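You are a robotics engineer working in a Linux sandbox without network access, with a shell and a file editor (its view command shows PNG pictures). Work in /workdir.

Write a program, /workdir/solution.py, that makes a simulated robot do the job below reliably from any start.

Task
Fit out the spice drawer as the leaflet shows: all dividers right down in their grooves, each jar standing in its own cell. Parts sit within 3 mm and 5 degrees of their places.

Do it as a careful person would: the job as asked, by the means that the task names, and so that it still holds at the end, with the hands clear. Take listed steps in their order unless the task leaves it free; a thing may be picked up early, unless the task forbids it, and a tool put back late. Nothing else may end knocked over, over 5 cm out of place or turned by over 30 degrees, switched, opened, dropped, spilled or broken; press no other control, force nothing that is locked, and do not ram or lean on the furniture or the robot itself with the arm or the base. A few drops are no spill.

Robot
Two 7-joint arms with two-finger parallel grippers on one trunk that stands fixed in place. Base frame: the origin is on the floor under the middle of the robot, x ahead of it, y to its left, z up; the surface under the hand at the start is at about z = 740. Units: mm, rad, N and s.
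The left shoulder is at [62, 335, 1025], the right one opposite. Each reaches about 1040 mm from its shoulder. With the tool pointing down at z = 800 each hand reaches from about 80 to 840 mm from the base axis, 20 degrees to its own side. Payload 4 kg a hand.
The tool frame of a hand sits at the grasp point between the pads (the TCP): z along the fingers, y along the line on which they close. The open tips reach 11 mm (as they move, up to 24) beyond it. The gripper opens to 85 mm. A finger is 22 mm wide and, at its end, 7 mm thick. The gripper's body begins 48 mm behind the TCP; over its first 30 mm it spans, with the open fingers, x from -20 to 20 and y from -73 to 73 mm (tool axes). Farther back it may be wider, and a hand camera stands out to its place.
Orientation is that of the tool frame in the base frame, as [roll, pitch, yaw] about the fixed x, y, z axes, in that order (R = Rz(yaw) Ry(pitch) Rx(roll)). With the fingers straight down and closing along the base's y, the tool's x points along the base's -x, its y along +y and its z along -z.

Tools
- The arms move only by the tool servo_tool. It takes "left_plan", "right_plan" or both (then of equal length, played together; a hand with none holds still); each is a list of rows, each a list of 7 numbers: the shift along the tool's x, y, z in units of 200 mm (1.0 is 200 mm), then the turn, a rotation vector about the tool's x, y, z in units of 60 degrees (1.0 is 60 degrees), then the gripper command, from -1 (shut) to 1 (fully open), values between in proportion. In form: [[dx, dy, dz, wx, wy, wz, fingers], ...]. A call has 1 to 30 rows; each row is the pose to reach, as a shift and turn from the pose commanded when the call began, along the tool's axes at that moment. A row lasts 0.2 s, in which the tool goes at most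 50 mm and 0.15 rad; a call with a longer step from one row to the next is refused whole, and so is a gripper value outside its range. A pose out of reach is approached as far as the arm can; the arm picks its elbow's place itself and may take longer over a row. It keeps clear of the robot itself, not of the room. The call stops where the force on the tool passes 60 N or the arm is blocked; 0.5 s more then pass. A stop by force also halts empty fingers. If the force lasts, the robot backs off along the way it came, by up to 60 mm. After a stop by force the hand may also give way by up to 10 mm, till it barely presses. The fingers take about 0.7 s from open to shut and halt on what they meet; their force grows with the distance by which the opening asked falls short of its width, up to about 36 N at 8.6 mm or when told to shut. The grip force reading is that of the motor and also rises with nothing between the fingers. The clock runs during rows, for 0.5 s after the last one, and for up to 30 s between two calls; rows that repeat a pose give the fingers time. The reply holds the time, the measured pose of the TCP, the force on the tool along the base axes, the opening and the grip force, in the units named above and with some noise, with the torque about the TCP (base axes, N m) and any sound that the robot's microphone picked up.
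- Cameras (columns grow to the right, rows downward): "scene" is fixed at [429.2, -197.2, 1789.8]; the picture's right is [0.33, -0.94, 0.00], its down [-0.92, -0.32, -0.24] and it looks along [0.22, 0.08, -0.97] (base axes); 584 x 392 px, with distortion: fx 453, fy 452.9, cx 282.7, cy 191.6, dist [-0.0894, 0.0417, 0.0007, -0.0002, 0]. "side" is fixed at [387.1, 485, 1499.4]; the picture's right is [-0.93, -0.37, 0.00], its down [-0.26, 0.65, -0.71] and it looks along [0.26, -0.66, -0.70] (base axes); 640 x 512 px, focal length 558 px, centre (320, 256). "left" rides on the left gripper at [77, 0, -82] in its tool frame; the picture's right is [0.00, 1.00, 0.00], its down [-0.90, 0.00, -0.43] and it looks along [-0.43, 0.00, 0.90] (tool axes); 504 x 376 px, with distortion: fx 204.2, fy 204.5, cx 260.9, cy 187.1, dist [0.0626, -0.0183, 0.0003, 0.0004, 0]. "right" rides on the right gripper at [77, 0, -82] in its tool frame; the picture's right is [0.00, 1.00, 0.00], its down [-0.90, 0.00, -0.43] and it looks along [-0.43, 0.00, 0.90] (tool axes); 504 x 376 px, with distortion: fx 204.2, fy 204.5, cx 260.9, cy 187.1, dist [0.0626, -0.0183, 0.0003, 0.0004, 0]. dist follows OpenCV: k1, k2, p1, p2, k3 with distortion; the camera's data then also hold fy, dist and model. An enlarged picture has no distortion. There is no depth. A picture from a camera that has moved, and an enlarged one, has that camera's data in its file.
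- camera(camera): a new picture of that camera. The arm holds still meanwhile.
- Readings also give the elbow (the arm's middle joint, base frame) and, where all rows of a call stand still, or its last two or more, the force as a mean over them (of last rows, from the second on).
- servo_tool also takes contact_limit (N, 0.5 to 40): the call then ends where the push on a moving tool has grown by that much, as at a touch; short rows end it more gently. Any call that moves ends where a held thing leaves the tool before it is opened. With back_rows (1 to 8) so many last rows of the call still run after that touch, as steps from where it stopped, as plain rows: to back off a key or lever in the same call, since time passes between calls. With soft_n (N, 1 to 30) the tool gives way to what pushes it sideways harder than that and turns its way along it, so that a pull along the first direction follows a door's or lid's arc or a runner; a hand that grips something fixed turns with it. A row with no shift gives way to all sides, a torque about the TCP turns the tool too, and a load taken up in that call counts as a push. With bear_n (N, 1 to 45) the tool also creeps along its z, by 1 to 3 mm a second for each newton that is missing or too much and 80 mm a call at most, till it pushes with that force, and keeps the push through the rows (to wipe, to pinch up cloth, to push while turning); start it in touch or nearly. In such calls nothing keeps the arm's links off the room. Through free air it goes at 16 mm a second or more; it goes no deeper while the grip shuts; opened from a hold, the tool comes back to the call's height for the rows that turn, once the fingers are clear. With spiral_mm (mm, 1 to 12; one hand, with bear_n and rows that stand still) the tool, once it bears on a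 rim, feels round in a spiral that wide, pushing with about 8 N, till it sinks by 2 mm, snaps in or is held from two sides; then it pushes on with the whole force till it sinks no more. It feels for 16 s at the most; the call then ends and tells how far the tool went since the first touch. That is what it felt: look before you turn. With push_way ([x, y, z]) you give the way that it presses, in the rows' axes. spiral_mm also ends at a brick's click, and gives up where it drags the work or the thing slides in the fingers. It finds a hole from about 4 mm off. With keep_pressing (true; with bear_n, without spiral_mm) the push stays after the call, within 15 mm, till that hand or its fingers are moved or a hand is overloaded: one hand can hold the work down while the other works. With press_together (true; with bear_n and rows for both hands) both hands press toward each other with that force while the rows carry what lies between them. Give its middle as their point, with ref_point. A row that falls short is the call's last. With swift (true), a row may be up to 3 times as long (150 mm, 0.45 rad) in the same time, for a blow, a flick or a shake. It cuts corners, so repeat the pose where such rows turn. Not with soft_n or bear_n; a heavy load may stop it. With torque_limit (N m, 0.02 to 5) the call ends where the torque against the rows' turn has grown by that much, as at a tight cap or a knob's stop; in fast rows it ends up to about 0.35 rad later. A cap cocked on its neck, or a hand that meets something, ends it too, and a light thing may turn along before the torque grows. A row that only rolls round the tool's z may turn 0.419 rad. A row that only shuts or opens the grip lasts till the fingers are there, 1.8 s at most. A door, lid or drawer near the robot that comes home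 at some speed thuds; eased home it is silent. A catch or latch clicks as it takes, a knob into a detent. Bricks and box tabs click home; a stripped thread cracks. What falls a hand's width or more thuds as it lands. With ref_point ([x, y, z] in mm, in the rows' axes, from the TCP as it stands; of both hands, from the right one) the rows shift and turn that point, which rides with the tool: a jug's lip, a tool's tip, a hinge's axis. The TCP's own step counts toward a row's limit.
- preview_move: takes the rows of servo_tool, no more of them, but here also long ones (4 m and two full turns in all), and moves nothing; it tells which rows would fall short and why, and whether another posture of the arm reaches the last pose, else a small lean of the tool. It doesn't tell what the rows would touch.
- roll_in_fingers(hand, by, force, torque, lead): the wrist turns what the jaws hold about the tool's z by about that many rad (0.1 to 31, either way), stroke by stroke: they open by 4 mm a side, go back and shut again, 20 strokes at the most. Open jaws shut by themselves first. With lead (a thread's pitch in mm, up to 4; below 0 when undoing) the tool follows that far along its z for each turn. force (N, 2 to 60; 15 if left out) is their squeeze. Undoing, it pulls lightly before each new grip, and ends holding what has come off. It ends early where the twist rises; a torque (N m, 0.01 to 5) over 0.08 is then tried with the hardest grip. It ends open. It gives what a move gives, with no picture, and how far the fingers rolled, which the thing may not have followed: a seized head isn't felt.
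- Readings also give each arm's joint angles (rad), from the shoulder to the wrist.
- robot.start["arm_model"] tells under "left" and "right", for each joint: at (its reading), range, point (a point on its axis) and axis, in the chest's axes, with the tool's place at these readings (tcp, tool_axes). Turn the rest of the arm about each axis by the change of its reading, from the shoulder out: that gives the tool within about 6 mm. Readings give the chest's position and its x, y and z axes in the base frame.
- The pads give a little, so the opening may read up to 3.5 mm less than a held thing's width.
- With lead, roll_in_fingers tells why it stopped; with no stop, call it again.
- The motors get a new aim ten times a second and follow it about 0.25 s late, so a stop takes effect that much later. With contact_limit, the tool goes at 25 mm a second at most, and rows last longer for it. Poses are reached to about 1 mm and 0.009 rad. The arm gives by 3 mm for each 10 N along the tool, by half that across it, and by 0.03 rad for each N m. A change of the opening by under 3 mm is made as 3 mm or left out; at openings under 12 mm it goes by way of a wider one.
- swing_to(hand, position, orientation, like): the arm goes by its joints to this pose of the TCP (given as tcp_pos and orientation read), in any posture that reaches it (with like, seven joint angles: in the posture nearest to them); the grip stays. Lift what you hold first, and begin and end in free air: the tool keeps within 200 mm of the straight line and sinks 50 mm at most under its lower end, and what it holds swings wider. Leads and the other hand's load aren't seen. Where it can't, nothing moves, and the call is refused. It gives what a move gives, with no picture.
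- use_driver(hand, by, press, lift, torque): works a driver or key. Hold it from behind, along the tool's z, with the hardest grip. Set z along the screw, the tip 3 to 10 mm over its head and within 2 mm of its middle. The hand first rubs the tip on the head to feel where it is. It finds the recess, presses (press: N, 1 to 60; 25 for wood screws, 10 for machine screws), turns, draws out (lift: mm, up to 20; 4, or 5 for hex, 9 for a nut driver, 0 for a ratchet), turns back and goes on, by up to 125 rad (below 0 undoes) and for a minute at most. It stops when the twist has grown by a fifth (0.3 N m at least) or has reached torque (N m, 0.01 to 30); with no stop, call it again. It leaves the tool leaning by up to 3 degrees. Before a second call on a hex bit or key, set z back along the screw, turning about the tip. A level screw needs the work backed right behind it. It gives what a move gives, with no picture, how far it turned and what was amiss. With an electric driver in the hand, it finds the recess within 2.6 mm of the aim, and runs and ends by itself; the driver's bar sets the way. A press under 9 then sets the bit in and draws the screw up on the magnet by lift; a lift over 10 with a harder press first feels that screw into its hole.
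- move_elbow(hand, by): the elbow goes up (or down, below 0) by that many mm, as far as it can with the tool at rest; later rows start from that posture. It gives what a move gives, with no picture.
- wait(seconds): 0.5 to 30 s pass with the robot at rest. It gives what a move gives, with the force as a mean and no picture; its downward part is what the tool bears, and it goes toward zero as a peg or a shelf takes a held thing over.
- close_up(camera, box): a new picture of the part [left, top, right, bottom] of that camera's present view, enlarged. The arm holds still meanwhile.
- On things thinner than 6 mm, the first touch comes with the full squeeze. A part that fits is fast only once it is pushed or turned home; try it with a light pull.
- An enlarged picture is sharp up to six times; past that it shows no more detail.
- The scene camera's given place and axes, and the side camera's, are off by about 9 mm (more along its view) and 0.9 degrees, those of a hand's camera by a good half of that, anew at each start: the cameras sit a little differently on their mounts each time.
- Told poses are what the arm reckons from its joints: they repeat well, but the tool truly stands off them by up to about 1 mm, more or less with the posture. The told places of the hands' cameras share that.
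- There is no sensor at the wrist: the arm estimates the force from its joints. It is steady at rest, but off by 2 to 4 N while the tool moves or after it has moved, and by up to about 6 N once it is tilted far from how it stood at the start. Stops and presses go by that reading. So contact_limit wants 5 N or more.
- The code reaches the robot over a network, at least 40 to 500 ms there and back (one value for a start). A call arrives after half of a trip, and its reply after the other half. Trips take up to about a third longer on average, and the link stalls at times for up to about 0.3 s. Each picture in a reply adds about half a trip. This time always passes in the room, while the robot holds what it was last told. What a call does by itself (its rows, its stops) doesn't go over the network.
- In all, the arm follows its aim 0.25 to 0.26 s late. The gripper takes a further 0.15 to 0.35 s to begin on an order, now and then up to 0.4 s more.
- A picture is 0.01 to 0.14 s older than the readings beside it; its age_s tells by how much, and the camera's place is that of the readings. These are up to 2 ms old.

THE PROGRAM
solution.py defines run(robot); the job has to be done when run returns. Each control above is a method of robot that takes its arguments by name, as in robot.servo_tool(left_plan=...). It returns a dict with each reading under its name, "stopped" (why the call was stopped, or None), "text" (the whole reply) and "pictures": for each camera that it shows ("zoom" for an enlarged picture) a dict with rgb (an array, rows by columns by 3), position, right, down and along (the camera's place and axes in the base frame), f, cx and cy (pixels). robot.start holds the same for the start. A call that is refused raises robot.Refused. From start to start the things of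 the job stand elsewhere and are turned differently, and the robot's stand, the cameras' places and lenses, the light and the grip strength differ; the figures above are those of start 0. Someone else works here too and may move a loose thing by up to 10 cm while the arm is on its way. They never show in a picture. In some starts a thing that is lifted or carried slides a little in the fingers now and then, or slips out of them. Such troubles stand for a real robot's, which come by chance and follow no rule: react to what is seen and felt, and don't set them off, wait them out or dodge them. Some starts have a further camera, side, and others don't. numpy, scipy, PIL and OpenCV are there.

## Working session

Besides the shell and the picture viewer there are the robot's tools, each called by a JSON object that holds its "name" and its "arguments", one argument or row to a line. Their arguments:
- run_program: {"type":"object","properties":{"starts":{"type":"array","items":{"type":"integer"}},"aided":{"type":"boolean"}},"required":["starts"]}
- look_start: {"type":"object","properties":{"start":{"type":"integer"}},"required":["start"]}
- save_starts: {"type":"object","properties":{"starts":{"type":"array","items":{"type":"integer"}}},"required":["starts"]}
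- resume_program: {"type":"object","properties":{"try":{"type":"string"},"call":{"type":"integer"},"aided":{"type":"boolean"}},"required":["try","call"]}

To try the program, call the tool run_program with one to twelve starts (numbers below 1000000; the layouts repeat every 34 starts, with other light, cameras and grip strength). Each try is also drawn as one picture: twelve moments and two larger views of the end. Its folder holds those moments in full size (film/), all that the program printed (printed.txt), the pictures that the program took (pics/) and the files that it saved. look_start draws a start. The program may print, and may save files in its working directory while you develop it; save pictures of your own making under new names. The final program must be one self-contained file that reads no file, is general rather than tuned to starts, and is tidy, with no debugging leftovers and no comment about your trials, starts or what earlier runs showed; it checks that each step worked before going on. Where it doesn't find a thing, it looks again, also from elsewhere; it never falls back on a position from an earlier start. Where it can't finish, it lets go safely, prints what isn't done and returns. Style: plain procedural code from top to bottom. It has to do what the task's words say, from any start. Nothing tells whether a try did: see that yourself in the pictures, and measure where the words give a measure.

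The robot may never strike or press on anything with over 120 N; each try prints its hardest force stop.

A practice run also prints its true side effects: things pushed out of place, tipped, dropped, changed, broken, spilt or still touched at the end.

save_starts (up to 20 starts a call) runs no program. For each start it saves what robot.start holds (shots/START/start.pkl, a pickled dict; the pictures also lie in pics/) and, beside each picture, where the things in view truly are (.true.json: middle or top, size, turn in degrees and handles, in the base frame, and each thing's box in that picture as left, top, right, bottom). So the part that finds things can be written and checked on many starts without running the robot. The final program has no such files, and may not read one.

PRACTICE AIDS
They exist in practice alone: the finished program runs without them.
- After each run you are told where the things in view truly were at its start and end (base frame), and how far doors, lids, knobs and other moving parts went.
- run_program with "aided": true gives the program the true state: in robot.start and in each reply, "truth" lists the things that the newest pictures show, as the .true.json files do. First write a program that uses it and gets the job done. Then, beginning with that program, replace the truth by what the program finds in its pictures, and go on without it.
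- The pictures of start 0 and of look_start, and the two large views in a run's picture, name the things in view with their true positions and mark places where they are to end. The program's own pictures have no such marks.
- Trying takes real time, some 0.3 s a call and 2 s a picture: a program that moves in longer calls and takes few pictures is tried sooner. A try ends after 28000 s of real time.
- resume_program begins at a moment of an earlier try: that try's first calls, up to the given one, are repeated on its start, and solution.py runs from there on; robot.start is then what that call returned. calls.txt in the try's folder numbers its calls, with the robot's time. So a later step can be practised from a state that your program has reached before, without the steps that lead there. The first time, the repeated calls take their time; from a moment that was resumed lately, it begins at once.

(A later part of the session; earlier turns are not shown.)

```bash
cd /workdir && sed -n 1,520p solution.py
```

```text
"""Fits out the spice drawer: three long dividers, four short ones, then the four jars.

Poses are 4x4 matrices in the base frame (mm, rad). The drawer's frame lies on the mat under the
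middle of its inside, x to the right as seen from its front, y to its back. The frame of a divider
or jar lies in the middle of its top, with x along the divider.
"""
from functools import lru_cache
from itertools import product

import cv2
import numpy as np
from scipy.ndimage import gaussian_filter1d
from scipy.optimize import least_squares
from scipy.sparse.csgraph import dijkstra
from scipy.spatial import KDTree
from scipy.spatial.transform import Rotation

# The kit.
TABLE_Z, MAT_Z = 740.0, 754.0
PITCH = 54.0
HALF_U, HALF_V, WALL, WALL_TOP, FLOOR = 132.0, 105.0, 12.0, 76.0, 12.0
GROOVE, MOUTH = 6.8, 10.8
PANEL_HALF, PANEL_BACK, PANEL_FRONT, PANEL_TOP = 157.0, -117.0, -136.0, 92.0
LENGTH = {"long": 270.0, "short": 216.0}
SLOTS = {"long": (-81.0, -27.0, 27.0, 81.0), "short": (-54.0, 0.0, 54.0)}
THICK, DIVIDER_HEIGHT = 6.0, 56.0
JARS = ("chili", "mustard", "parsley", "pepper")
KINDS = (*LENGTH, "mustard", "parsley", "chili", "pepper")  # the inner jars first, to make way for the outer ones
JAR_RADIUS, JAR_HEIGHT = 22.0, 90.0
ENTRY = WALL_TOP - FLOOR  # a part is this far above its seat as it enters the drawer
MAX_SLIDE = 105.0  # slid farther toward the robot than this, the drawer tips over the edge of the mat
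SEATED = 3.5  # a part that is seen this near to its place is in it
SURE = 0.75  # a part is found when this much of its outline shows
LABEL = (-40.5, -67.0)
# Lowest and highest log(red / green), log(blue / green) and log(brightness) of each colour.
COLOURS = {"long": ((0.0, -0.55, 4.2), (0.33, -0.15, 6)), "short": ((0.2, -0.92, 3.1), (0.78, -0.1, 5.25)),
           "chili": ((0.7, -0.7, 3.5), (2, 0.2, 6)), "mustard": ((0, -4, 4.0), (0.55, -0.8, 6)),
           "parsley": ((-0.8, -1.3, 3.3), (-0.16, -0.4, 6)), "pepper": ((-0.02, -0.28, 2.5), (0.26, 0.06, 4.6)),
           "white": ((-0.15, -0.17, 4.6), (0.25, 0.15, 6))}
FLOOR_HUE = np.exp([0.15, 0, -0.29])

# The robot.
HANDS = ("left", "right")
CAMERAS = ("scene", *HANDS)
SIDE, OTHER = {"left": 1, "right": -1}, {"left": "right", "right": "left"}
SHOULDER = {"left": np.array([62.0, 335.0, 1025.0]), "right": np.array([62.0, -335.0, 1025.0])}
UPPER_ARM, FOREARM, WRIST_TO_TCP = 420.8, 314.4, 309.5
WRIST_NEAREST, WRIST_REACH, WRIST_BEND, MAX_HEADING = 285.0, 714.0, 1.95, 1.95
EASY_POSTURE = [-0.4, 0.3, 0.2, 1.6, 0.0, 1.4, 0.0]
OPEN = 85.0
PICK_PLAY, HANDOVER_PLAY = 11.0, 16.0  # the jaws go round a part this much wider than it is
SQUEEZE = 6.5  # and are then told to shut to this much less than its width
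PUSH_GAP, PUSH_GIVE = 7.0, 5.0  # the fingers come down this far from a wall, and yield so much as they push it
MAX_TWIST = 0.55  # how far askew the jaws may come onto a divider that leans
GRAZE = 2.0  # the fingertips may be aimed this near to the mat and the drawer's floor
CLEAR_Z = MAT_Z + FLOOR + JAR_HEIGHT + 28  # whatever is carried passes above this height
JAR_LIFT = 40.0  # but a jar first goes over the mat at this height, clear of the racks' holders
MAX_SETBACKS = 6  # in a row, with no further part fitted


class Setback(Exception):
    """A step has not worked."""


# ---------------------------------------------------------------- geometry

def nudge(six):
    """The pose, or stack of poses, for a shift and a rotation vector."""
    six = np.array(six, float)
    pose = np.tile(np.eye(4), (*six.shape[:-1], 1, 1))
    turn = Rotation.from_rotvec(six[..., 3:].reshape(-1, 3)).as_matrix()
    pose[..., :3, :3], pose[..., :3, 3] = turn.reshape(*six.shape[:-1], 3, 3), six[..., :3]
    return pose


def frame(position=(0, 0, 0), turn=(0, 0, 0)):
    return nudge([*position, *turn])


def upright(x, y, z, yaw=0.0):
    return frame((x, y, z), (0, 0, yaw))


def grid(*values):
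    """The poses for all combinations of these values of the six freedoms."""
    return nudge(np.stack(np.meshgrid(*values), -1).reshape(-1, 6))


def combined(*stacks):
    """The products of one pose from each of these stacks, for all choices."""
    poses = np.eye(4)[None]
    for stack in stacks:
        poses = (poses[:, None] @ np.reshape(stack, (-1, 4, 4))).reshape(-1, 4, 4)
    return poses


def spread(limit, step):
    return step * np.arange(-int(limit / step), int(limit / step) + 1)


def inverse(pose):
    return np.linalg.inv(pose)


def apply(pose, points):
    moved = np.atleast_2d(points) @ pose[..., :3, :3].swapaxes(-1, -2) + pose[..., None, :3, 3]
    return moved if np.ndim(points) > 1 else moved[..., 0, :]


def turn_of(pose):
    return Rotation.from_matrix(pose[:3, :3]).as_rotvec()


def yaw_of(pose):
    return np.arctan2(pose[..., 1, 0], pose[..., 0, 0])


def wrap(angle, period=2 * np.pi):
    return (angle + period / 2) % period - period / 2


def raised(pose, by):
    return frame((0, 0, by)) @ pose


def at_height(pose, z):
    return raised(pose, z - pose[2, 3])


def gap_between(a, b):
    """Distance and angle between two poses."""
    return np.linalg.norm(a[:3, 3] - b[:3, 3]), np.linalg.norm(turn_of(inverse(a) @ b))


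def hand_pose(position, heading, lean, cant=0.0):
    """Fingers down, the camera on the side of `heading`, the wrist leaning away from that side and canted."""
    pose = frame(position)
    pose[:3, :3] = Rotation.from_euler("xyz", (np.pi + cant, -lean, heading)).as_matrix()
    return pose


def angles_of(pose):
    """Heading, lean and cant of a hand."""
    return np.array([yaw_of(pose), np.arcsin(np.clip(pose[2, 0], -1, 1)), np.arctan2(-pose[2, 1], -pose[2, 2])])


# ---------------------------------------------------------------- shapes

def height_of(kind):
    return JAR_HEIGHT if kind in JARS else DIVIDER_HEIGHT


def width_in(kind, grip):
    """How wide a part is between the fingers, for the tool's pose in its frame or its pose in the tool's."""
    if kind in JARS:
        return 2 * JAR_RADIUS
    square = abs(grip[1, 1])
    return THICK if square > 0.7 else THICK * square + DIVIDER_HEIGHT * np.sqrt(1 - square ** 2)


def middle_of(kind, pose):
    return pose[..., :3, 3] - height_of(kind) / 2 * pose[..., :3, 2]


def upside_down(kind):
    return frame((0, 0, -height_of(kind)), (np.pi, 0, 0))


def places_of(kind):
    """Where the leaflet puts parts of this kind, in the drawer's frame."""
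    top = FLOOR + height_of(kind)
    if kind == "long":
        return [upright(0, PITCH * k, top) for k in (1, 0, -1)]
    if kind == "short":
        return [upright(PITCH * k, 0, top, np.pi / 2) for k in (-1.5, -0.5, 0.5, 1.5)]
    return [upright(PITCH * (JARS.index(kind) - 2), 1.5 * PITCH, top)]


def box(pose, low, high, is_round=False):
    return pose, np.array(low, float), np.array(high, float), is_round


def drawer_boxes(pose):
    u, v = HALF_U + WALL, HALF_V + WALL
    return [box(pose, (HALF_U, -v, 0), (u, v, WALL_TOP)), box(pose, (-u, -v, 0), (-HALF_U, v, WALL_TOP)),
            box(pose, (-u, HALF_V, 0), (u, v, WALL_TOP)), box(pose, (-u, -v, 0), (u, -HALF_V, WALL_TOP)),
            box(pose, (-PANEL_HALF, PANEL_FRONT, 0), (PANEL_HALF, PANEL_BACK, PANEL_TOP)),
            box(pose, (-u, -v, 0), (u, v, FLOOR - GRAZE))]


def ground_boxes(middle):
    """The table, and as much of the mat as is sure to lie around the drawer."""
    return [box(np.eye(4), (-3000, -3000, 0), (3000, 3000, TABLE_Z - 2)),
            box(upright(*middle[:2], 0), (-100, -340, 0), (100, 340, MAT_Z - 2))]


def part_box(kind, pose):
    x, y = (JAR_RADIUS, JAR_RADIUS) if kind in JARS else (LENGTH[kind] / 2, THICK / 2)
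    return box(pose, (-x, -y, -height_of(kind)), (x, y, 0), kind in JARS)


def holder_boxes(stands):
    """The low blocks between which the dividers stand at first."""
    return [box(pose, (x - 9, -12, -DIVIDER_HEIGHT), (x + 9, 12, 14 - DIVIDER_HEIGHT))
            for kind, pose in stands if kind in LENGTH for x in (-82, 82)]


def lowest_of(kind, pose):
    """The height of a part's lowest point."""
    if kind in JARS:
        upness = np.abs(pose[..., 2, 2]).clip(0, 1)
        return middle_of(kind, pose)[..., 2] - JAR_HEIGHT / 2 * upness - JAR_RADIUS * np.sqrt(1 - upness ** 2)
    return middle_of(kind, pose)[..., 2] - np.abs(pose[..., 2, :3]) @ (LENGTH[kind], THICK, DIVIDER_HEIGHT) / 2


def body_points(kind):
    """Points on the middle plane of a divider, or on the axis of a jar."""
    if kind in JARS:
        return np.array([(0, 0, z) for z in range(-75, -10, 15)], float)
    return np.array(list(product(np.linspace(-0.45, 0.45, 19) * LENGTH[kind], [0], (-3, -28, -53))))


def tip_depth(opening):
    """How far the finger tips reach beyond the TCP."""
    return np.sqrt(57.15 ** 2 - (opening / 2 - 5.7) ** 2) - 32.8


def gripper_boxes(pose, opening):
    tip, y = tip_depth(opening), opening / 2
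    boxes = [box(pose, (-21, -74, -130), (21, 74, -50)), box(pose, (-42, -42, -340), (42, 42, -80))]
    for side in (-1, 1):
        for x, inner, outer, back, front in ((12.5, y - 1, y + 14, tip - 40, tip + 2),
                                             (21, min(y - 3, 8), y + 42, -60, tip - 37)):
            low, high = sorted((side * inner, side * outer))
            boxes.append(box(pose, (-x, low, back), (x, high, front)))
    return boxes


@lru_cache
def gripper_points(opening):
    """Points on the outline of the gripper and its camera, in the tool frame."""
    tip, y = tip_depth(opening), opening / 2
    rings = np.array([(11, y, tip), (11, y + 7, tip), (10, y + 13, tip - 7), (10, y + 13, tip - 22),
                      (12, y + 14, tip - 37), (14, y + 29, tip - 45), (14, y + 32, tip - 51),
                      (14, 0.6 * y + 45, -50), (14, 0.2 * y + 62, -64), (38, 38, -85), (42, 42, -130), (42, 42, -200)])
    rings = [*rings, *(rings[1:] + rings[:-1]) / 2, (20, y + 12, tip - 42), (20, 30, -50)]
    points = [(a * x, b * y, z) for x, y, z in rings for a in (-1, 0, 1) for b in (-1, 1)]
    return np.array(points + list(product((-60, 65, 98), (-18, 18), [-72])))


def distances(points, boxes):
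    """Every point's distance from the nearest of the boxes; below 0 inside one."""
    nearest = np.full(points.shape[:-1], np.inf)
    for pose, low, high, is_round in boxes:
        local = (points - pose[:3, 3]) @ pose[:3, :3]
        gaps = np.maximum(low - local, local - high)
        if is_round:
            gaps[..., 0], gaps[..., 1] = np.hypot(local[..., 0], local[..., 1]) - high[0], -high[0]
        nearest = np.minimum(nearest, np.linalg.norm(np.maximum(gaps, 0), axis=-1) + np.minimum(gaps.max(-1), 0))
    return nearest


def clearance(poses, points, boxes):
    """For a pose, or each of a stack, how far the points that it carries stay from the boxes."""
    return distances(apply(poses, points), boxes).min(-1)


def line(start, end, faces=((0, 0, 1), (0, 0, 1)), bright=(0, 0, 0), spacing=5.0):
    """Samples of a straight edge: rows of point, direction, way to the brighter side, and the two faces' normals."""
    start, end = np.array(start, float), np.array(end, float)
    length = np.linalg.norm(end - start)
    count = max(1, round(length / spacing))
    return [(start + (end - start) * (k + 0.5) / count, (end - start) / length, bright, *faces)
            for k in range(count)]


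def patch(xs, ys, zs, normal):
    """Samples of a surface, in rows like those of an edge but with no direction."""
    return [(point, (0, 0, 0), (0, 0, 0), normal, normal) for point in product(xs, ys, zs)]


def moved_edges(pose, edges):
    edges = edges @ pose[:3, :3].T
    edges[:, 0] += pose[:3, 3]
    return edges


def divider_edges(kind):
    """All edges of a divider and of its slots, and its surfaces."""
    half, rows, (x, y, z) = LENGTH[kind] / 2, [], np.eye(3)
    slots_up = 1 if kind == "long" else -1
    for up in (1, -1):
        level = (up - 1) * DIVIDER_HEIGHT / 2 * z
        mouths = [slot + side * MOUTH / 2 for slot in SLOTS[kind] for side in (-1, 1) if up == slots_up]
        ends = sorted([-half, half] + mouths)
        for start, end in zip(ends[::2], ends[1::2]):
            for side, at in ((-1, start), (1, end)):
                rim = level + side * THICK / 2 * y
                rows += line(rim + (start + 2) * x, rim + (end - 2) * x, (up * z, side * y), spacing=7)
                rows += line(level + at * x - y, level + at * x + y, (up * z, up * z), spacing=0.7)
    for face, side in product((-1, 1), (-1, 1)):
        middle = face * THICK / 2 * y - DIVIDER_HEIGHT / 2 * z
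        corner = middle + side * half * x
        rows += line(corner - 25 * z, corner + 25 * z, (face * y, side * x), spacing=4)
        for slot in SLOTS[kind]:
            flank = middle + (slot + side * GROOVE / 2) * x
            rows += line(flank + slots_up * 4 * z, flank + slots_up * 24 * z, (face * y, face * y), spacing=7)
    solid = [at for at in np.linspace(5 - half, half - 5, 21) if np.abs(np.subtract(SLOTS[kind], at)).min() > 8]
    for side in (-1, 1):
        rows += patch(solid, [side * THICK / 2], [-14, -42], side * y)
        rows += patch(solid, [0], [(side - 1) * DIVIDER_HEIGHT / 2], side * z)
    return np.array(rows, float)


def jar_edges():
    """The rims, label, flanks and surfaces of a jar, as they show to a camera on the side of its x."""
    rows, (x, _, z) = [], np.eye(3)
    for angle in np.radians(np.arange(0, 360, 10)):
        out = np.array([np.cos(angle), np.sin(angle), 0])
        for radius, level, face, bright in ((21.2, 0, z, 0 * z), (21, 2 - JAR_HEIGHT, -z, 0 * z),
                                            (JAR_RADIUS, LABEL[0], out, -z), (JAR_RADIUS, LABEL[1], out, z)):
            rows.append((radius * out + level * z, np.cross(z, out), bright, face, out))
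    for side in (-1, 1):
        flank = JAR_RADIUS * np.array([0.1, side * 0.99, 0])
        rows += line(flank - 3 * z, flank - (JAR_HEIGHT - 5) * z, [x / 4] * 2, spacing=5)
        rows += patch((-11, 0, 11), (-11, 0, 11), [(side - 1) * JAR_HEIGHT / 2], side * z)
    rows += patch([19], (-11, 0, 11), (-8, -20, -32, -76), x / 3)
    return np.array(rows, float)


@lru_cache
def part_edges(kind):
    return jar_edges() if kind in JARS else divider_edges(kind)


def drawer_edges(fitted):
    """Rims, front panel and empty grooves of the drawer, and the tops of the dividers that are fitted in it."""
    rows, taken = [], [place[:2, 3] for kind, place in fitted if kind not in JARS]
    for across, along, half, cells in ((0, 1, HALF_U, 4), (1, 0, HALF_V, 5)):
        out, side_way, up = np.eye(3)[[across, along, 2]]
        for side in (-1, 1):
            face, end = side * half * out, (cells * PITCH / 2 - 4) * side_way
            if across == 0 or side == 1:
                rim = face + side * WALL * out + WALL_TOP * up
                rows += line(rim - end, rim + end, bright=-side * out)
            for k in np.arange(cells) - (cells - 1) / 2:
                middle = face + k * PITCH * side_way + WALL_TOP * up
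                rows += line(middle - 19 * side_way, middle + 19 * side_way, bright=side * out)
            for k in np.arange(cells - 1) - (cells - 2) / 2:
                empty = all(np.linalg.norm(k * PITCH * side_way[:2] - xy) > 1 for xy in taken)
                for flank in (-1, 1) if empty else ():
                    foot = face + (k * PITCH + flank * GROOVE / 2) * side_way
                    rows += line(foot + 25 * up, foot + (WALL_TOP - 7) * up, [-side * out] * 2, flank * side_way)
    rows += line((-150, PANEL_BACK, PANEL_TOP), (150, PANEL_BACK, PANEL_TOP), bright=(0, -1, 0), spacing=7)
    rows += line((-150, PANEL_FRONT, PANEL_TOP), (150, PANEL_FRONT, PANEL_TOP), spacing=7)
    for side in (-1, 1):
        rows += line((side * PANEL_HALF, PANEL_FRONT + 3, PANEL_TOP), (side * PANEL_HALF, PANEL_BACK - 3, PANEL_TOP),
                     bright=(-side, 0, 0), spacing=3)
    rows += patch(range(-108, 109, 12), [(PANEL_BACK + PANEL_FRONT) / 2], [PANEL_TOP], (0, 0, 1))
    edges = [np.array(rows, float)]
    for kind, place in fitted:
        if kind not in JARS:
            top = divider_edges(kind)
            top = top[(top[:, 0, 2] == 0) & (top[:, 1, 0] == 1)][::3]
            top[:, 2] = -top[:, 4] * (kind == "long")
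            edges.append(moved_edges(place, top))
    return np.concatenate(edges)


# ---------------------------------------------------------------- pictures

def make_view(picture, mount=np.eye(4), gains=(1, 1, 1), hands=()):
    """An undistorted picture with its camera's pose as told and as corrected; `hands` are boxes that hide things."""
    left, _, right = np.linalg.svd(np.array([picture["right"], picture["down"], picture["along"]]).T)
    told = frame(picture["position"])
    told[:3, :3] = left @ right
    image, size = picture["rgb"] * np.float32(gains), picture["rgb"].shape[1::-1]
    f = np.array([picture["f"], picture.get("fy", picture["f"])])
    centre = np.array([picture["cx"], picture["cy"]]) - 0.5
    inside = np.pad(np.ones((size[1] - 8, size[0] - 8), np.uint8), 4)
    if picture.get("dist") is not None:
        lens = np.array([[f[0], 0, centre[0]], [0, f[1], centre[1]], [0, 0, 1]])
        maps = cv2.initUndistortRectifyMap(lens, np.array(picture["dist"], float), None, lens, size, cv2.CV_32FC1)
        image = cv2.remap(image, *maps, cv2.INTER_CUBIC, borderMode=cv2.BORDER_REPLICATE)
        inside &= cv2.remap(inside, *maps, cv2.INTER_NEAREST)
    return {"told": told, "pose": told @ mount, "image": image, "inside": inside > 0, "f": f, "centre": centre,
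            "hands": list(hands)}


def project(view, points):
    """Pixels of base-frame points; those that are not in front of the camera land far outside."""
    local = (points - view["pose"][:3, 3]) @ view["pose"][:3, :3]
    pixels = local[..., :2] / np.maximum(local[..., 2:], 1e-3) * view["f"] + view["centre"]
    return np.where(local[..., 2:] > 10, np.clip(pixels, -9999, 9999), -9999)


def pixel_index(view, pixels):
    rows, columns = view["inside"].shape
    return (np.clip(pixels[..., 1] + 0.5, 0, rows - 1).astype(int),
            np.clip(pixels[..., 0] + 0.5, 0, columns - 1).astype(int))


def colours_at(view, pixels):
    flat = pixels.reshape(len(pixels), -1, 2).astype(np.float32)
    colours = cv2.remap(view["image"], flat, None, cv2.INTER_LINEAR, borderMode=cv2.BORDER_REPLICATE)
    return colours.reshape(*pixels.shape[:-1], 3)


def in_sight(view, points, boxes=()):
    """Which points lie inside the picture with neither a hand nor one of the boxes before them."""
    seen = view["inside"][pixel_index(view, project(view, points))]
    for pose, low, high, _ in [*boxes, *view["hands"]]:
        to_box = inverse(pose)
        start = apply(to_box, points)
        way = apply(to_box, view["pose"][:3, 3]) - start + 1e-9
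        first, second = (low + 0.3 - start) / way, (high - 0.3 - start) / way
        enter, leave = np.minimum(first, second).max(1), np.maximum(first, second).min(1)
        seen &= (leave <= np.maximum(enter, 0)) | (enter >= 1)
    return seen


def model_of(kind):
    return {"edges": part_edges(kind), "colour": kind, "round": kind in JARS, "least": 0.1, "boxes": []}


def drawer_model(fitted):
    return {"edges": drawer_edges(fitted), "colour": "white", "round": False, "least": 0.3,
            "boxes": drawer_boxes(np.eye(4)) + [part_box(kind, place) for kind, place in fitted]}


def colour_mask(view, colour):
    if colour not in view:
        red, green, blue = np.log(np.maximum(cv2.GaussianBlur(view["image"], (0, 0), 0.7), 0) + 2).transpose(2, 0, 1)
        hue = np.dstack([red - green, blue - green, np.maximum(red, green)])
        view[colour] = cv2.inRange(hue, *COLOURS[colour]) > 0
    return view[colour]


def facing(view, model, poses):
    """The camera's place in a model's frame, the spin that turns a round model to it, and which edges face it."""
    eye = ((view["pose"][:3, 3] - poses[:, :3, 3])[:, None] @ poses[:, :3, :3])[:, 0]
    spin = np.tile(np.eye(4), (len(poses), 1, 1))
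    if model["round"]:
        away = np.hypot(eye[:, 0], eye[:, 1]) + 1e-9
        spin[:, 0, 0], spin[:, 1, 0] = eye[:, :2].T / away
        spin[:, 1, 1], spin[:, 0, 1] = spin[:, 0, 0], -spin[:, 1, 0]
        eye = np.stack([away, 0 * away, eye[:, 2]], 1)
    point, _, _, one, other = model["edges"].transpose(1, 0, 2)
    height = np.maximum(eye @ one.T - (point * one).sum(1), eye @ other.T - (point * other).sum(1))
    return spin, height > 0.1 * np.linalg.norm(eye, axis=1, keepdims=True)


def edge_distances(view):
    """For each of eight directions, every pixel's distance from the nearest edge of that direction."""
    if "distances" not in view:
        smooth = 50 * np.log(cv2.GaussianBlur(np.maximum(view["image"], 0), (0, 0), 1.0) + 60)
        dx, dy = cv2.Sobel(smooth, -1, 1, 0), cv2.Sobel(smooth, -1, 0, 1)
        strongest = np.hypot(dx, dy).argmax(2)[..., None]
        dx, dy = (np.take_along_axis(d, strongest, 2)[..., 0] for d in (dx, dy))
        edges = cv2.Canny((16 * dx).astype(np.int16), (16 * dy).astype(np.int16), 80, 140, L2gradient=True) > 0
        angle = np.arctan2(dx, -dy)
        masks = [edges & (np.abs(wrap(angle - k * np.pi / 8, np.pi)) < 0.33) for k in range(8)]
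        view["distances"] = np.array([cv2.distanceTransform((~mask).astype(np.uint8), cv2.DIST_L2, 3)
                                      for mask in masks])
    return view["distances"]


def score_poses(views, model, poses, tolerance):
    """For each pose, how well the pictures have the model's colour, and edges within `tolerance` mm of its edges."""
    total, count = np.zeros((len(poses), 2)), np.zeros((len(poses), 2))
    point, direction = model["edges"][:, :2].transpose(1, 2, 0).astype(np.float32)
    is_edge = direction.any(0)
    sorts = np.stack([is_edge, ~is_edge], 1).astype(np.float32)
    for view in views:
        to_camera = inverse(view["pose"])
        reach = max(1.5, tolerance * view["f"][0] / max(np.median(apply(to_camera, poses[:, :3, 3])[:, 2]), 80))
        near = np.clip(1 - edge_distances(view) / reach, 0, 1)
        colour = cv2.dilate(colour_mask(view, model["colour"]).astype(np.float32), np.ones((int(reach) | 1,) * 2))
        near = np.array([layer - 0.5 * cv2.blur(layer, (int(4 * reach + 9),) * 2) for layer in near] + [colour])
        for first in range(0, len(poses), 4000):
            some = slice(first, first + 4000)
            spin, seen = facing(view, model, poses[some])
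            local = (to_camera @ poses[some] @ spin).astype(np.float32)
            where, way = local[:, :3, :3] @ point + local[:, :3, 3:], local[:, :3, :3] @ direction
            ray = where[:, :2] / np.maximum(where[:, 2:], 1)
            way = way[:, :2] - ray * way[:, 2:]
            layer = np.where(is_edge, np.rint(np.arctan2(way[:, 1], way[:, 0]) * (8 / np.pi)).astype(int) % 8, 8)
            row, column = pixel_index(view, ray.transpose(0, 2, 1) * view["f"] + view["centre"])
            inside = view["inside"][row, column]
            total[some] += (near[layer, row, column] * (seen & inside)) @ sorts
            count[some] += (seen * (0.5 + 0.5 * inside)) @ sorts
    return total / (count + 1) @ (1, 0.6)


def thinned(model, samples):
    return {**model, "edges": model["edges"][np.unique(np.linspace(0, len(model["edges"]) - 1, samples).astype(int))]}


def best_apart(model, poses, scores, count, apart):
    """Up to `count` of the best poses, none within `apart` mm of a better one."""
    order, chosen = np.argsort(-scores)[:10000], []
    marks = poses[order, :3] @ np.array([[0, 0, 0, 1], [0, 0, -50, 1], [0 if model["round"] else 80, 0, 0, 1]]).T
    while len(order) and len(chosen) < count:
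        chosen.append(order[0])
        left = np.square(marks - marks[0]).sum(1).max(1) > apart ** 2
        order, marks = order[left], marks[left]
    return poses[chosen]


def search(views, model, poses, wander, tolerance, keep=6):
    """The best matches near the poses. Ever fewer are kept and improved by ever smaller steps, at first of `wander`."""
    rough, dice = thinned(model, 100), np.random.default_rng(0)
    scores = score_poses(views, rough, poses, tolerance)
    for scale, count in ((0.7, 40), (0.5, 25), (0.4, 15), (0.3, 8), (0.2, 5), (0.2, 3), (0.12, 2), (0.08, 2)):
        poses = best_apart(model, poses, scores, keep * count, 1.2 * tolerance)
        steps = dice.normal(size=(max(25, 200 // count), 6)) * wander * scale
        steps *= dice.random(steps.shape) < 0.6
        tried = poses[:, None] @ nudge(np.r_[np.zeros((1, 6)), steps])
        scores = score_poses(views, rough if count > 8 else model, tried.reshape(-1, 4, 4), tolerance * scale)
        scores = scores.reshape(len(poses), -1)
```

```bash
cd /workdir && sed -n 520,980p solution.py
```

```text
        scores = scores.reshape(len(poses), -1)
        poses, scores = tried[np.arange(len(poses)), scores.argmax(1)], scores.max(1)
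    return best_apart(model, poses, scores, keep, 3)


def visible_samples(view, pose, model, boxes):
    """The model's samples that a view shows: those of its edges, and the points of its surfaces."""
    spin, seen = facing(view, model, pose[None])
    rows = moved_edges(spin[0], model["edges"][seen[0]])
    boxes = [*boxes, *((pose @ place, *shape) for place, *shape in model["boxes"])]
    rows = rows[in_sight(view, apply(pose, rows[:, 0]), boxes)]
    return rows[rows[:, 1].any(1)], rows[~rows[:, 1].any(1), 0]


def credit(views, model, pose, boxes):
    """From 1, for a pose at which enough of the model shows and has its colour, down toward 0."""
    shown, hits = 0, []
    for view in views:
        edges, points = visible_samples(view, pose, model, boxes)
        shown += len(edges) / len(model["edges"]) / len(views)
        hits += list(colour_mask(view, model["colour"])[pixel_index(view, project(view, apply(pose, points)))])
    return min(1, 0.2 + (sum(hits) + 1) / (len(hits) + 1)) * min(1, shown / model["least"])


def match_edges(view, pose, model, boxes, reach):
    """Looks up to `reach` pixels across each visible edge sample for a step in colour.

    Returns the samples, the steps' pixels, the search directions, and which steps were found.
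    """
    edges = visible_samples(view, pose, model, boxes)[0]
    if not len(edges):
        return edges, np.zeros((0, 2)), np.zeros((0, 2)), np.zeros(0, bool)
    point, direction, bright = moved_edges(pose, edges).transpose(1, 0, 2)[:3]
    pixel = project(view, point)
    along = project(view, point + direction) - pixel
    along /= np.linalg.norm(along, axis=1, keepdims=True) + 1e-9
    across = np.stack([-along[:, 1], along[:, 0]], 1)
    steps = np.arange(-reach - 2, reach + 2.01, 0.25)
    strips = (pixel[:, None, None] + steps[:, None, None] * across[:, None, None]
              + np.arange(-1.5, 2)[:, None] * along[:, None, None])
    slope = 4 * gaussian_filter1d(colours_at(view, strips).mean(2), 2.5, axis=1, order=1)
    sign = np.sign(((project(view, point + bright) - pixel) * across).sum(1))[:, None]
    strength = np.where(sign == 0, np.linalg.norm(slope, axis=2), np.maximum(sign * slope.sum(2), 0) / 1.7)
    peak = (strength >= np.roll(strength, 1, 1)) & (strength > np.roll(strength, -1, 1)) & (np.abs(steps) <= reach)
    merit = peak * (strength > 2.5) * np.sqrt(strength) * np.exp(-(steps / reach) ** 2)
    best, row = np.clip(merit.argmax(1), 1, len(steps) - 2), np.arange(len(edges))
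    before, top, after = (strength[row, best + k] for k in (-1, 0, 1))
    shift = steps[best] + 0.125 * (before - after) / np.minimum(before - 2 * top + after, -1e-6)
    return edges, pixel + np.clip(shift, -reach, reach)[:, None] * across, across, merit.max(1) > 0


def edge_misses(view, pose, matches):
    edges, pixels, across, found = matches
    return ((project(view, apply(pose, edges[found, 0])) - pixels[found]) * across[found]).sum(1)


def fit_pose(views, model, guess, slack, boxes=(), reaches=(4, 3, 2, 2)):
    """Moves a model from `guess` onto the pictures' edges; `slack` is how far each of its six freedoms may be off.

    Returns the pose and the share of the visible edge samples that then agree.
    """
    slack, change = np.array(slack, float), np.zeros(6)

    def misses(x):
        pose = guess @ nudge(x * slack)
        return np.concatenate([edge_misses(view, pose, found) for view, found in zip(views, matches)])

    for reach in reaches:
        matches = [match_edges(view, guess @ nudge(change * slack), model, boxes, reach) for view in views]
        if sum(found[3].sum() for found in matches) < 15:
            return guess, 0.0
        for _ in range(3):
            miss = misses(change)
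            slope = np.stack([(misses(change + 0.01 * axis) - miss) / 0.01 for axis in np.eye(6)], 1)
            weight = 4 * min(1, 100 / len(miss)) / (1 + (3 * miss / reach) ** 2)
            change -= np.linalg.solve(slope.T * weight @ slope + np.eye(6), slope.T * weight @ miss + change)
    agreeing = (np.abs(misses(change)) < 0.9).sum()
    return guess @ nudge(change * slack), agreeing / sum(len(found[3]) for found in matches)


def fits_among(views, model, poses, slack, boxes=()):
    """The fits from these first guesses, as (pose, merit), the best first. Wrong colours take from the merit."""
    fits = [fit_pose(views, model, pose, slack, boxes) for pose in poses]
    fits = [(pose, share * credit(views, model, pose, boxes)) for pose, share in fits]
    return sorted(fits, key=lambda fit: -fit[1])


def certainty(views, model, pose, boxes):
    """How sure it is that a divider is at a pose: its ends and slots have to show there as well as its long edges."""
    shown, agreeing = np.zeros(3), np.zeros(3)
    for view in views:
        edges, _, _, found = matches = match_edges(view, pose, model, boxes, 2)
        shown += np.abs(edges[:, 1]).sum(0)
        agreeing += np.abs(edges[found, 1][np.abs(edge_misses(view, pose, matches)) < 0.9]).sum(0)
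    in_view = min(1, shown.sum() / (0.3 * len(views) * len(model["edges"])))
    return (agreeing / (shown + 1)) @ (0.5, 0, 0.5) * in_view * credit(views, model, pose, boxes)


def solve_mount(views, poses, drawer):
    """The camera's offset on its mount, and the drawer's pose, that suit its poses in all views together.

    Also returns how far the views then disagree, in units of the arm's own inaccuracy.
    """
    slack = np.array([[4, 4, 6, 0.006, 0.006, 0.006], [50, 50, 0.5, 0.0005, 0.0005, 0.3]])
    drawer, rim = at_height(drawer, MAT_Z), frame((0, 0, WALL_TOP))

    def misses(x):
        mount, shift = nudge(x.reshape(2, 6) * slack)
        seen = [view["told"] @ mount @ inverse(view["pose"]) @ pose @ rim for view, pose in zip(views, poses)]
        errors = inverse(np.array(seen)) @ drawer @ shift @ rim
        return np.concatenate([np.r_[error[:3, 3] / 0.6, turn_of(error) / 0.0015] for error in errors] + [x])

    x = least_squares(misses, np.zeros(12), loss="soft_l1", f_scale=1.5).x
    mount, shift = nudge(x.reshape(2, 6) * slack)
    return mount, drawer @ shift, np.percentile(np.abs(misses(x)), 80)


def colour_gains(views, poses):
    """Gains for red, green and blue that take out a camera's colour cast, from views of the empty drawer's floor."""
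    floor = np.array(list(product(spread(50, 25), spread(50, 25), [FLOOR])))
    colours = np.concatenate([colours_at(view, project(view, apply(pose, floor))) for view, pose in zip(views, poses)])
    colours = colours[(colours.max(1) < 250) & (colours.min(1) > 40)]
    return FLOOR_HUE / np.median(colours / colours[:, 1:2], 0) if len(colours) > 20 else np.ones(3)


# ---------------------------------------------------------------- moving

def told_pose(job, hand):
    pose = frame(job["now"][hand + "_tcp_pos"])
    pose[:3, :3] = Rotation.from_euler("xyz", job["now"][hand + "_orientation"]).as_matrix()
    return pose


def width_of(job, hand):
    return job["now"][hand + "_gripper_width"]


def play(job, hand, poses, **options):
    """One call of servo_tool through these poses. Returns why it stopped, or None."""
    rows = []
    for pose in poses:
        step = inverse(job["aim"][hand]) @ pose
        row = [*step[:3, 3] / 200, *turn_of(step) / (np.pi / 3), 2 * job["jaws"][hand] / OPEN - 1]
        rows.append([float(value) for value in row])
    job["now"] = job["robot"].servo_tool(**{hand + "_plan": rows}, **options)
    distance, angle = gap_between(told_pose(job, hand), poses[-1])
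    astray = distance > 20 or angle > 0.1 or "out of reach" in job["now"]["text"]
    stopped = job["now"]["stopped"] or ("the arm fell short" if astray else None)
    job["aim"][hand] = told_pose(job, hand) if stopped else poses[-1]
    return stopped


def try_move(job, hand, *targets, step=35.0, **options):
    """Moves straight from target to target, `step` mm a row. Returns why it stopped early, or None."""
    poses = [job["aim"][hand]]
    for target in targets:
        start = poses[-1]
        distance, angle = gap_between(start, target)
        turn, count = turn_of(inverse(start) @ target), int(max(distance / step, angle / 0.12)) + 1
        for share in np.arange(1, count + 1) / count:
            poses.append(frame(share * (target[:3, 3] - start[:3, 3])) @ start @ frame(turn=share * turn))
    for first in range(1, len(poses), 28):
        stopped = play(job, hand, poses[first:first + 28], **options)
        if stopped:
            return stopped
    return None


def move(job, hand, *targets, **options):
    stopped = try_move(job, hand, *targets, **options)
    if stopped:
        raise Setback(f"the {hand} hand did not get through its move ({stopped})")


def set_jaws(job, hand, opening):
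    job["jaws"][hand] = opening
    play(job, hand, [job["aim"][hand]] * 3)


def settle(job, hand, target, points=((0, 0, 0),)):
    """Goes to a pose close by, in free air, and takes out what the arm misses it by at these points of the tool."""
    for _ in range(4):
        move(job, hand, target, step=10, contact_limit=15)
        if (np.abs(apply(inverse(target) @ told_pose(job, hand), points) - points) < (1.3, 0.7, 1.8)).all():
            break
        job["aim"][hand] = told_pose(job, hand)


def wrist_of(pose):
    return pose[..., :3, 3] - WRIST_TO_TCP * pose[..., :3, 2]


def wrist_distance(hand, pose):
    return np.linalg.norm(wrist_of(pose) - SHOULDER[hand], axis=-1)


def reachable(hand, pose):
    """Whether the arm gets to a pose, or to each of a stack, with its elbow up and its fingers pointing down."""
    wrist, span = wrist_of(pose) - SHOULDER[hand], wrist_distance(hand, pose)
    out = np.hypot(wrist[..., 0], wrist[..., 1])
    sag = np.arccos(np.clip((span ** 2 + FOREARM ** 2 - UPPER_ARM ** 2) / (2 * span * FOREARM), -1, 1))
    slope = np.arctan2(wrist[..., 2], out) - sag
    bend = np.cos(slope) * (wrist[..., :2] * pose[..., :2, 2]).sum(-1) / out + np.sin(slope) * pose[..., 2, 2]
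    return ((np.abs(yaw_of(pose)) < MAX_HEADING) & (span < WRIST_REACH) & (out > 250)
            & (bend > np.cos(WRIST_BEND)) & (pose[..., 2, 2] < -0.5))


def backed_off(tool, by):
    """The pose from which the fingers come onto a part: as straight above it as the slant of their pads allows."""
    way = np.array([0, 0, 1]) - tool[2, 1] * tool[:3, 1]
    return frame(by * way / np.linalg.norm(way)) @ tool


def within_reach(hand, pose):
    """The pose, moved level toward the shoulder or away from it as far as the arm needs."""
    for _ in range(100):
        span = wrist_distance(hand, pose)
        if WRIST_NEAREST <= span <= WRIST_REACH:
            break
        way = (wrist_of(pose) - SHOULDER[hand]) * (1, 1, 0)
        pose = frame((4 if span < WRIST_NEAREST else -4) * way / np.linalg.norm(way)) @ pose
    return pose


def way_to(job, hand, target, by_way_of=()):
    """Poses that lead up, over and down to the target, with the hand and what it holds clear of the kit.

    The heading never passes the robot's own side, where the last wrist joint has its stop.
    """
    start, path = [job["aim"][hand], *by_way_of][-1], list(by_way_of)
    count = 2 + int(np.abs(angles_of(target) - angles_of(start)).max() / 0.3 + gap_between(start, target)[0] / 200)
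    for position, angles in zip(np.linspace(start[:3, 3], target[:3, 3], count),
                                np.linspace(angles_of(start), angles_of(target), count)):
        pose = hand_pose(position, *angles)
        lowest = apply(pose, gripper_points(OPEN))[:, 2].min()
        if job["holder"] == hand:
            lowest = min(lowest, lowest_of(job["held"][0], pose @ job["held"][1]))
        path.append(within_reach(hand, raised(pose, max(0, CLEAR_Z - lowest))))
    return [*path, target]


def parking_pose(hand):
    """Out at the hand's own side, out of the other's way and of the scene camera's view."""
    return hand_pose((400, SIDE[hand] * 620, 1050), SIDE[hand] * 0.3, 0.1)


def is_twisted(job, hand):
    joints = np.array(job["now"][hand + "_joint angles"])
    return (np.abs(joints[[0, 2, 4]]).max() > 1.9 or joints[[1, 3, 5]].min() < 0.05
            or abs(yaw_of(job["aim"][hand])) > MAX_HEADING + 0.5)


def unwind(job, hand):
    """Swings an arm from high up to its parking place, into a posture in which its joints are far from their stops."""
    here, pose = job["aim"][hand], parking_pose(hand)
    x, y, z = here[:3, 3]
    away = (min(0, 500 - x), SIDE[hand] * max(0, 200 - SIDE[hand] * y), max(0, 1020 - z))
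    if np.linalg.norm(away) > 30:
        try_move(job, hand, *way_to(job, hand, within_reach(hand, frame(away) @ here)))
    try:
        job["now"] = job["robot"].swing_to(hand=hand, position=pose[:3, 3].tolist(), like=EASY_POSTURE,
                                           orientation=Rotation.from_matrix(pose[:3, :3]).as_euler("xyz").tolist())
    except job["robot"].Refused:
        return
    job["aim"][hand] = told_pose(job, hand)


def go_empty(job, hand, target):
    """Takes an empty hand to a pose, by way of its parking place if the arm has to be unwound."""
    distance, angle = gap_between(job["aim"][hand], target)
    if distance < 25 and angle < 0.1:
        return
    job["jaws"][hand] = OPEN
    if is_twisted(job, hand) or try_move(job, hand, *way_to(job, hand, target)):
        unwind(job, hand)
        move(job, hand, *way_to(job, hand, target))


def park(job, hand):
    go_empty(job, hand, parking_pose(hand))


def viewing_pose(hand, point, heading, lean, distance, dip=0.3):
    """A pose in which the hand's camera has the point `dip` rad from the tool's z toward the fingers."""
    pose = hand_pose((0, 0, 0), heading, lean)
    target = apply(pose, np.array([77 - distance * np.sin(dip), 0, -82 + distance * np.cos(dip)]))
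    return within_reach(hand, frame(point - target) @ pose)


def watch(job, hand):
    """Stands a hand off at its own side, from where its camera looks slantwise at what is held over the drawer."""
    heading = -SIDE[hand] + np.clip(wrap(yaw_of(job["drawer"]), np.pi / 2), -0.15, 0.15)
    go_empty(job, hand, viewing_pose(hand, apply(job["drawer"], (0, 0, WALL_TOP + 20)), heading, 0.85, 560, 0.0))


# ---------------------------------------------------------------- finding things

def look(job, camera, around=None, radius=0.0):
    """A new view from a camera, enlarged to what lies within `radius` mm of the point `around` if that is given."""
    if around is None:
        reply = job["robot"].camera(camera=camera)
    else:
        lens = job["lens"][camera]
        lens = {**lens, "pose": told_pose(job, camera) @ lens["pose"] @ job["mount"][camera]}
        size = np.array(lens["inside"].shape[::-1])
        half = size * min(0.5, radius * lens["f"][0] / np.linalg.norm(around - lens["pose"][:3, 3]) / size[0])
        middle = np.clip(project(lens, around), half, size - half)
        reply = job["robot"].close_up(camera=camera, box=[int(value) for value in (*middle - half, *middle + half)])
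    picture = reply["pictures"][camera if around is None else "zoom"]
    hands = [part for hand in HANDS for part in gripper_boxes(told_pose(job, hand), width_of(job, hand))]
    return make_view(picture, job["mount"][camera], job["gains"][camera], hands)


def see_drawer(job, view, slack=(10, 10, 2, 0.005, 0.005, 0.05), boxes=(), anywhere=True):
    """The drawer's pose in a view, or None: first where it was last, then around there, then anywhere."""
    model, last = drawer_model(job["fitted"]), job["drawer"]
    fits, rounds = [], []
    if last is not None:
        pose, share = fit_pose([view], model, last, slack, boxes)
        if share > 0.85:
            return pose
        rounds = [(last @ grid(spread(30, 6), spread(30, 6), z, 0, 0, spread(0.06, 0.03)), 6, 0.8)
                  for z in sorted(spread(slack[2], 6), key=abs)]
    if anywhere:
        rounds.append((grid(np.arange(400, 900, 12), spread(400, 12), MAT_Z, 0, 0, spread(np.pi, 0.087)), 12, 0.7))
    for poses, step, enough in rounds:
        if all(merit < enough for _, merit in fits):
            found = search([view], model, poses, np.array([0.7, 0.7, 0.3, 0, 0, 0.004]) * step, step)
            fits += fits_among([view], model, found, slack, boxes)
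    pose, merit = fits_among([view], model, [max(fits, key=lambda fit: fit[1])[0]], slack, boxes)[0]
    unmoved = last is not None and gap_between(last, pose)[0] < 6
    return pose if merit > (0.5 if unmoved else 0.65) else None


def align_to_drawer(job, view, boxes=()):
    """Corrects a distant view's camera pose so that it has the drawer where that is known to be."""
    seen = see_drawer(job, view, (15, 15, 15, 0.01, 0.01, 0.05), boxes)
    if seen is None or gap_between(seen, job["drawer"])[0] > 15:
        raise Setback("the other hand does not see the drawer where it should be")
    view["pose"] = job["drawer"] @ inverse(seen) @ view["pose"]


def level(drawer):
    x, y, rim = apply(drawer, (0, 0, WALL_TOP))
    return upright(x, y, np.clip(rim - WALL_TOP, MAT_Z - 2.5, MAT_Z + 2.5), yaw_of(drawer))


def over_drawer(job):
    return apply(job["drawer"], (0, 0, WALL_TOP))


def find_drawer(job):
    """Finds the drawer roughly with the scene camera or, failing that, from above with either hand."""
    for camera in CAMERAS:
        for hand in HANDS:
            park(job, hand)
        if camera in HANDS:
            go_empty(job, camera, viewing_pose(camera, np.array([650, 0, MAT_Z]), 0, 0.5, 420))
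        seen = see_drawer(job, look(job, camera), (15, 15, 15, 0.01, 0.01, 0.05))
        if seen is not None:
            job["drawer"] = level(seen)
            return
    raise Setback("the drawer is not to be seen")


def measure_drawer(job, hand):
    """Takes the drawer's pose from close above it. Returns the view."""
    go_empty(job, hand, viewing_pose(hand, over_drawer(job), 0, 0.4, 240))
    view = look(job, hand)
    seen = see_drawer(job, view)
    if seen is None:
        raise Setback("the drawer is not where it was")
    job["drawer"], job["measured by"] = level(seen), hand
    return view


def calibrate(job, hand):
    """Finds how a hand's camera sits on its mount and how it tints things, from several views of the drawer."""
    views, poses = [], []
    park(job, OTHER[hand])
    for heading, lean, distance in ((0, 25, 260), (80, 5, 215), (-10, 0, 200), (-100, 15, 215), (-60, 40, 215)):
        heading, lean = np.radians([SIDE[hand] * heading, lean])
        go_empty(job, hand, viewing_pose(hand, over_drawer(job), heading, lean, distance))
        view = look(job, hand)
        seen = see_drawer(job, view, (15, 15, 18, 0.012, 0.012, 0.05))
        if seen is not None:
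            views.append(view)
            poses.append(seen)
            job["drawer"] = level(seen)
    if len(views) < 4:
        raise Setback(f"the {hand} camera does not see the drawer well")
    mount, drawer, miss = solve_mount(views, poses, job["drawer"])
    if miss > 3:
        raise Setback(f"the views of the {hand} camera do not agree")
    job["mount"][hand], job["gains"][hand], job["drawer"] = mount, colour_gains(views, poses), level(drawer)
    job["calibrated"].add(hand)


def things_about(job, but=None):
    """All known parts as (kind, pose), without the loose one at `but`."""
    return ([(kind, job["drawer"] @ place) for kind, place in job["fitted"]]
            + [(kind, pose) for kind, pose in job["loose"] if pose is not but])


def steps_left(job):
    """The places that are still empty, in the leaflet's order."""
    return [(kind, place) for kind in KINDS for place in places_of(kind)
            if not any(name == kind and np.allclose(seat, place) for name, seat in job["fitted"])]


def missing_kinds(job):
    kinds = [kind for kind in KINDS for _ in places_of(kind)]
    for kind, _ in things_about(job):
        kinds.remove(kind)
    return kinds


def obstacles(job, but=None):
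    return drawer_boxes(job["drawer"]) + [part_box(*thing) for thing in things_about(job, but)]


def in_the_open(job, kind, poses, leeway=0.0):
    """Those of the poses in which a part would not lie inside something known; long and short dividers may mesh."""
    parts = [part_box(name, pose) for name, pose in things_about(job) if {name, kind} != set(LENGTH)]
    boxes = drawer_boxes(job["drawer"]) + ground_boxes(job["home"][:3, 3]) + parts
    return poses[clearance(poses, body_points(kind), boxes) > (14 if kind in JARS else 1.2) - leeway]


def standing_guesses(job, views, kind, middle):
    """Likely poses of a part that stands on the mat around `middle`."""
    step, turns = (7, 0) if kind in JARS else (9, spread(np.pi / 2, 0.07))
    top = job["drawer"][2, 3] + height_of(kind)
    poses = grid(middle[0] + spread(220, step), middle[1] + spread(220, step), top, 0, 0, turns)
    outside = np.abs(apply(inverse(job["drawer"]), poses[:, :3, 3])[:, :2]) > (HALF_U + 20, HALF_V + 20)
    wander = (15 if kind in LENGTH else 6, 6, 1, 0, 0, 0.04)
    return search(views, model_of(kind), poses[outside.any(1)], wander, step, keep=3 * len(places_of(kind)))


def fallen_guesses(job, views, kind, middle):
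    """Likely poses of a part that lies in any way around `middle`: jars by colour, dividers by an edge or face."""
    centre = upright(*middle[:2], job["drawer"][2, 3])
    if kind in JARS:
        spots = combined(centre, grid(spread(240, 9), spread(240, 9), np.arange(4, 150, 9), 0, 0, 0))
        votes = sum(colour_mask(view, kind)[pixel_index(view, project(view, spots[:, :3, 3]))] for view in views)
        spots = spots[(votes >= 2) & (distances(spots[:, :3, 3], obstacles(job)) > 8)]
        spots = spots[::1 + len(spots) // 4000]
        axes = combined(grid(0, 0, 0, 0, 0, np.arange(0, 6.28, 0.35)), grid(0, 0, 0, 0, np.arange(0, 3.2, 0.39), 0))
        poses, wander = combined(spots, axes, frame((0, 0, 20))), (6, 6, 6, 0.2, 0.2, 0)
    else:
        edge, far_edge = (line((-100, y, 0), (100, y, 0), spacing=16) for y in (0, DIVIDER_HEIGHT))
        face = edge + far_edge + patch(spread(90, 45), (14, 42), [0], (0, 0, 1))
        starts = combined(centre, grid(0, 0, 0, 0, 0, spread(np.pi / 2, 0.065)),
                          grid(spread(160, 40), spread(220, 9), np.arange(6, 120, 14), 0, 0, 0))
        edges = [search(views, {**model_of(kind), "edges": np.array(rows, float)}, starts @ frame(turn=(0, slope, 0)),
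                        (15, 5, 8, 0, 0.06, 0.04), 8, keep=40)
                 for rows, slope in [(face, 0), *product([edge], spread(0.45, 0.11))]]
        rolls = grid(spread(40, 20), 0, 0, np.arange(0, 6.28, 0.26), 0, 0)
        poses, wander = combined(np.concatenate(edges), rolls), (12, 3, 3, 0.15, 0.02, 0.02)
    poses = in_the_open(job, kind, poses, 3.7)
    return search(views, model_of(kind), poses, wander, 6, keep=25) if len(poses) else poses
```

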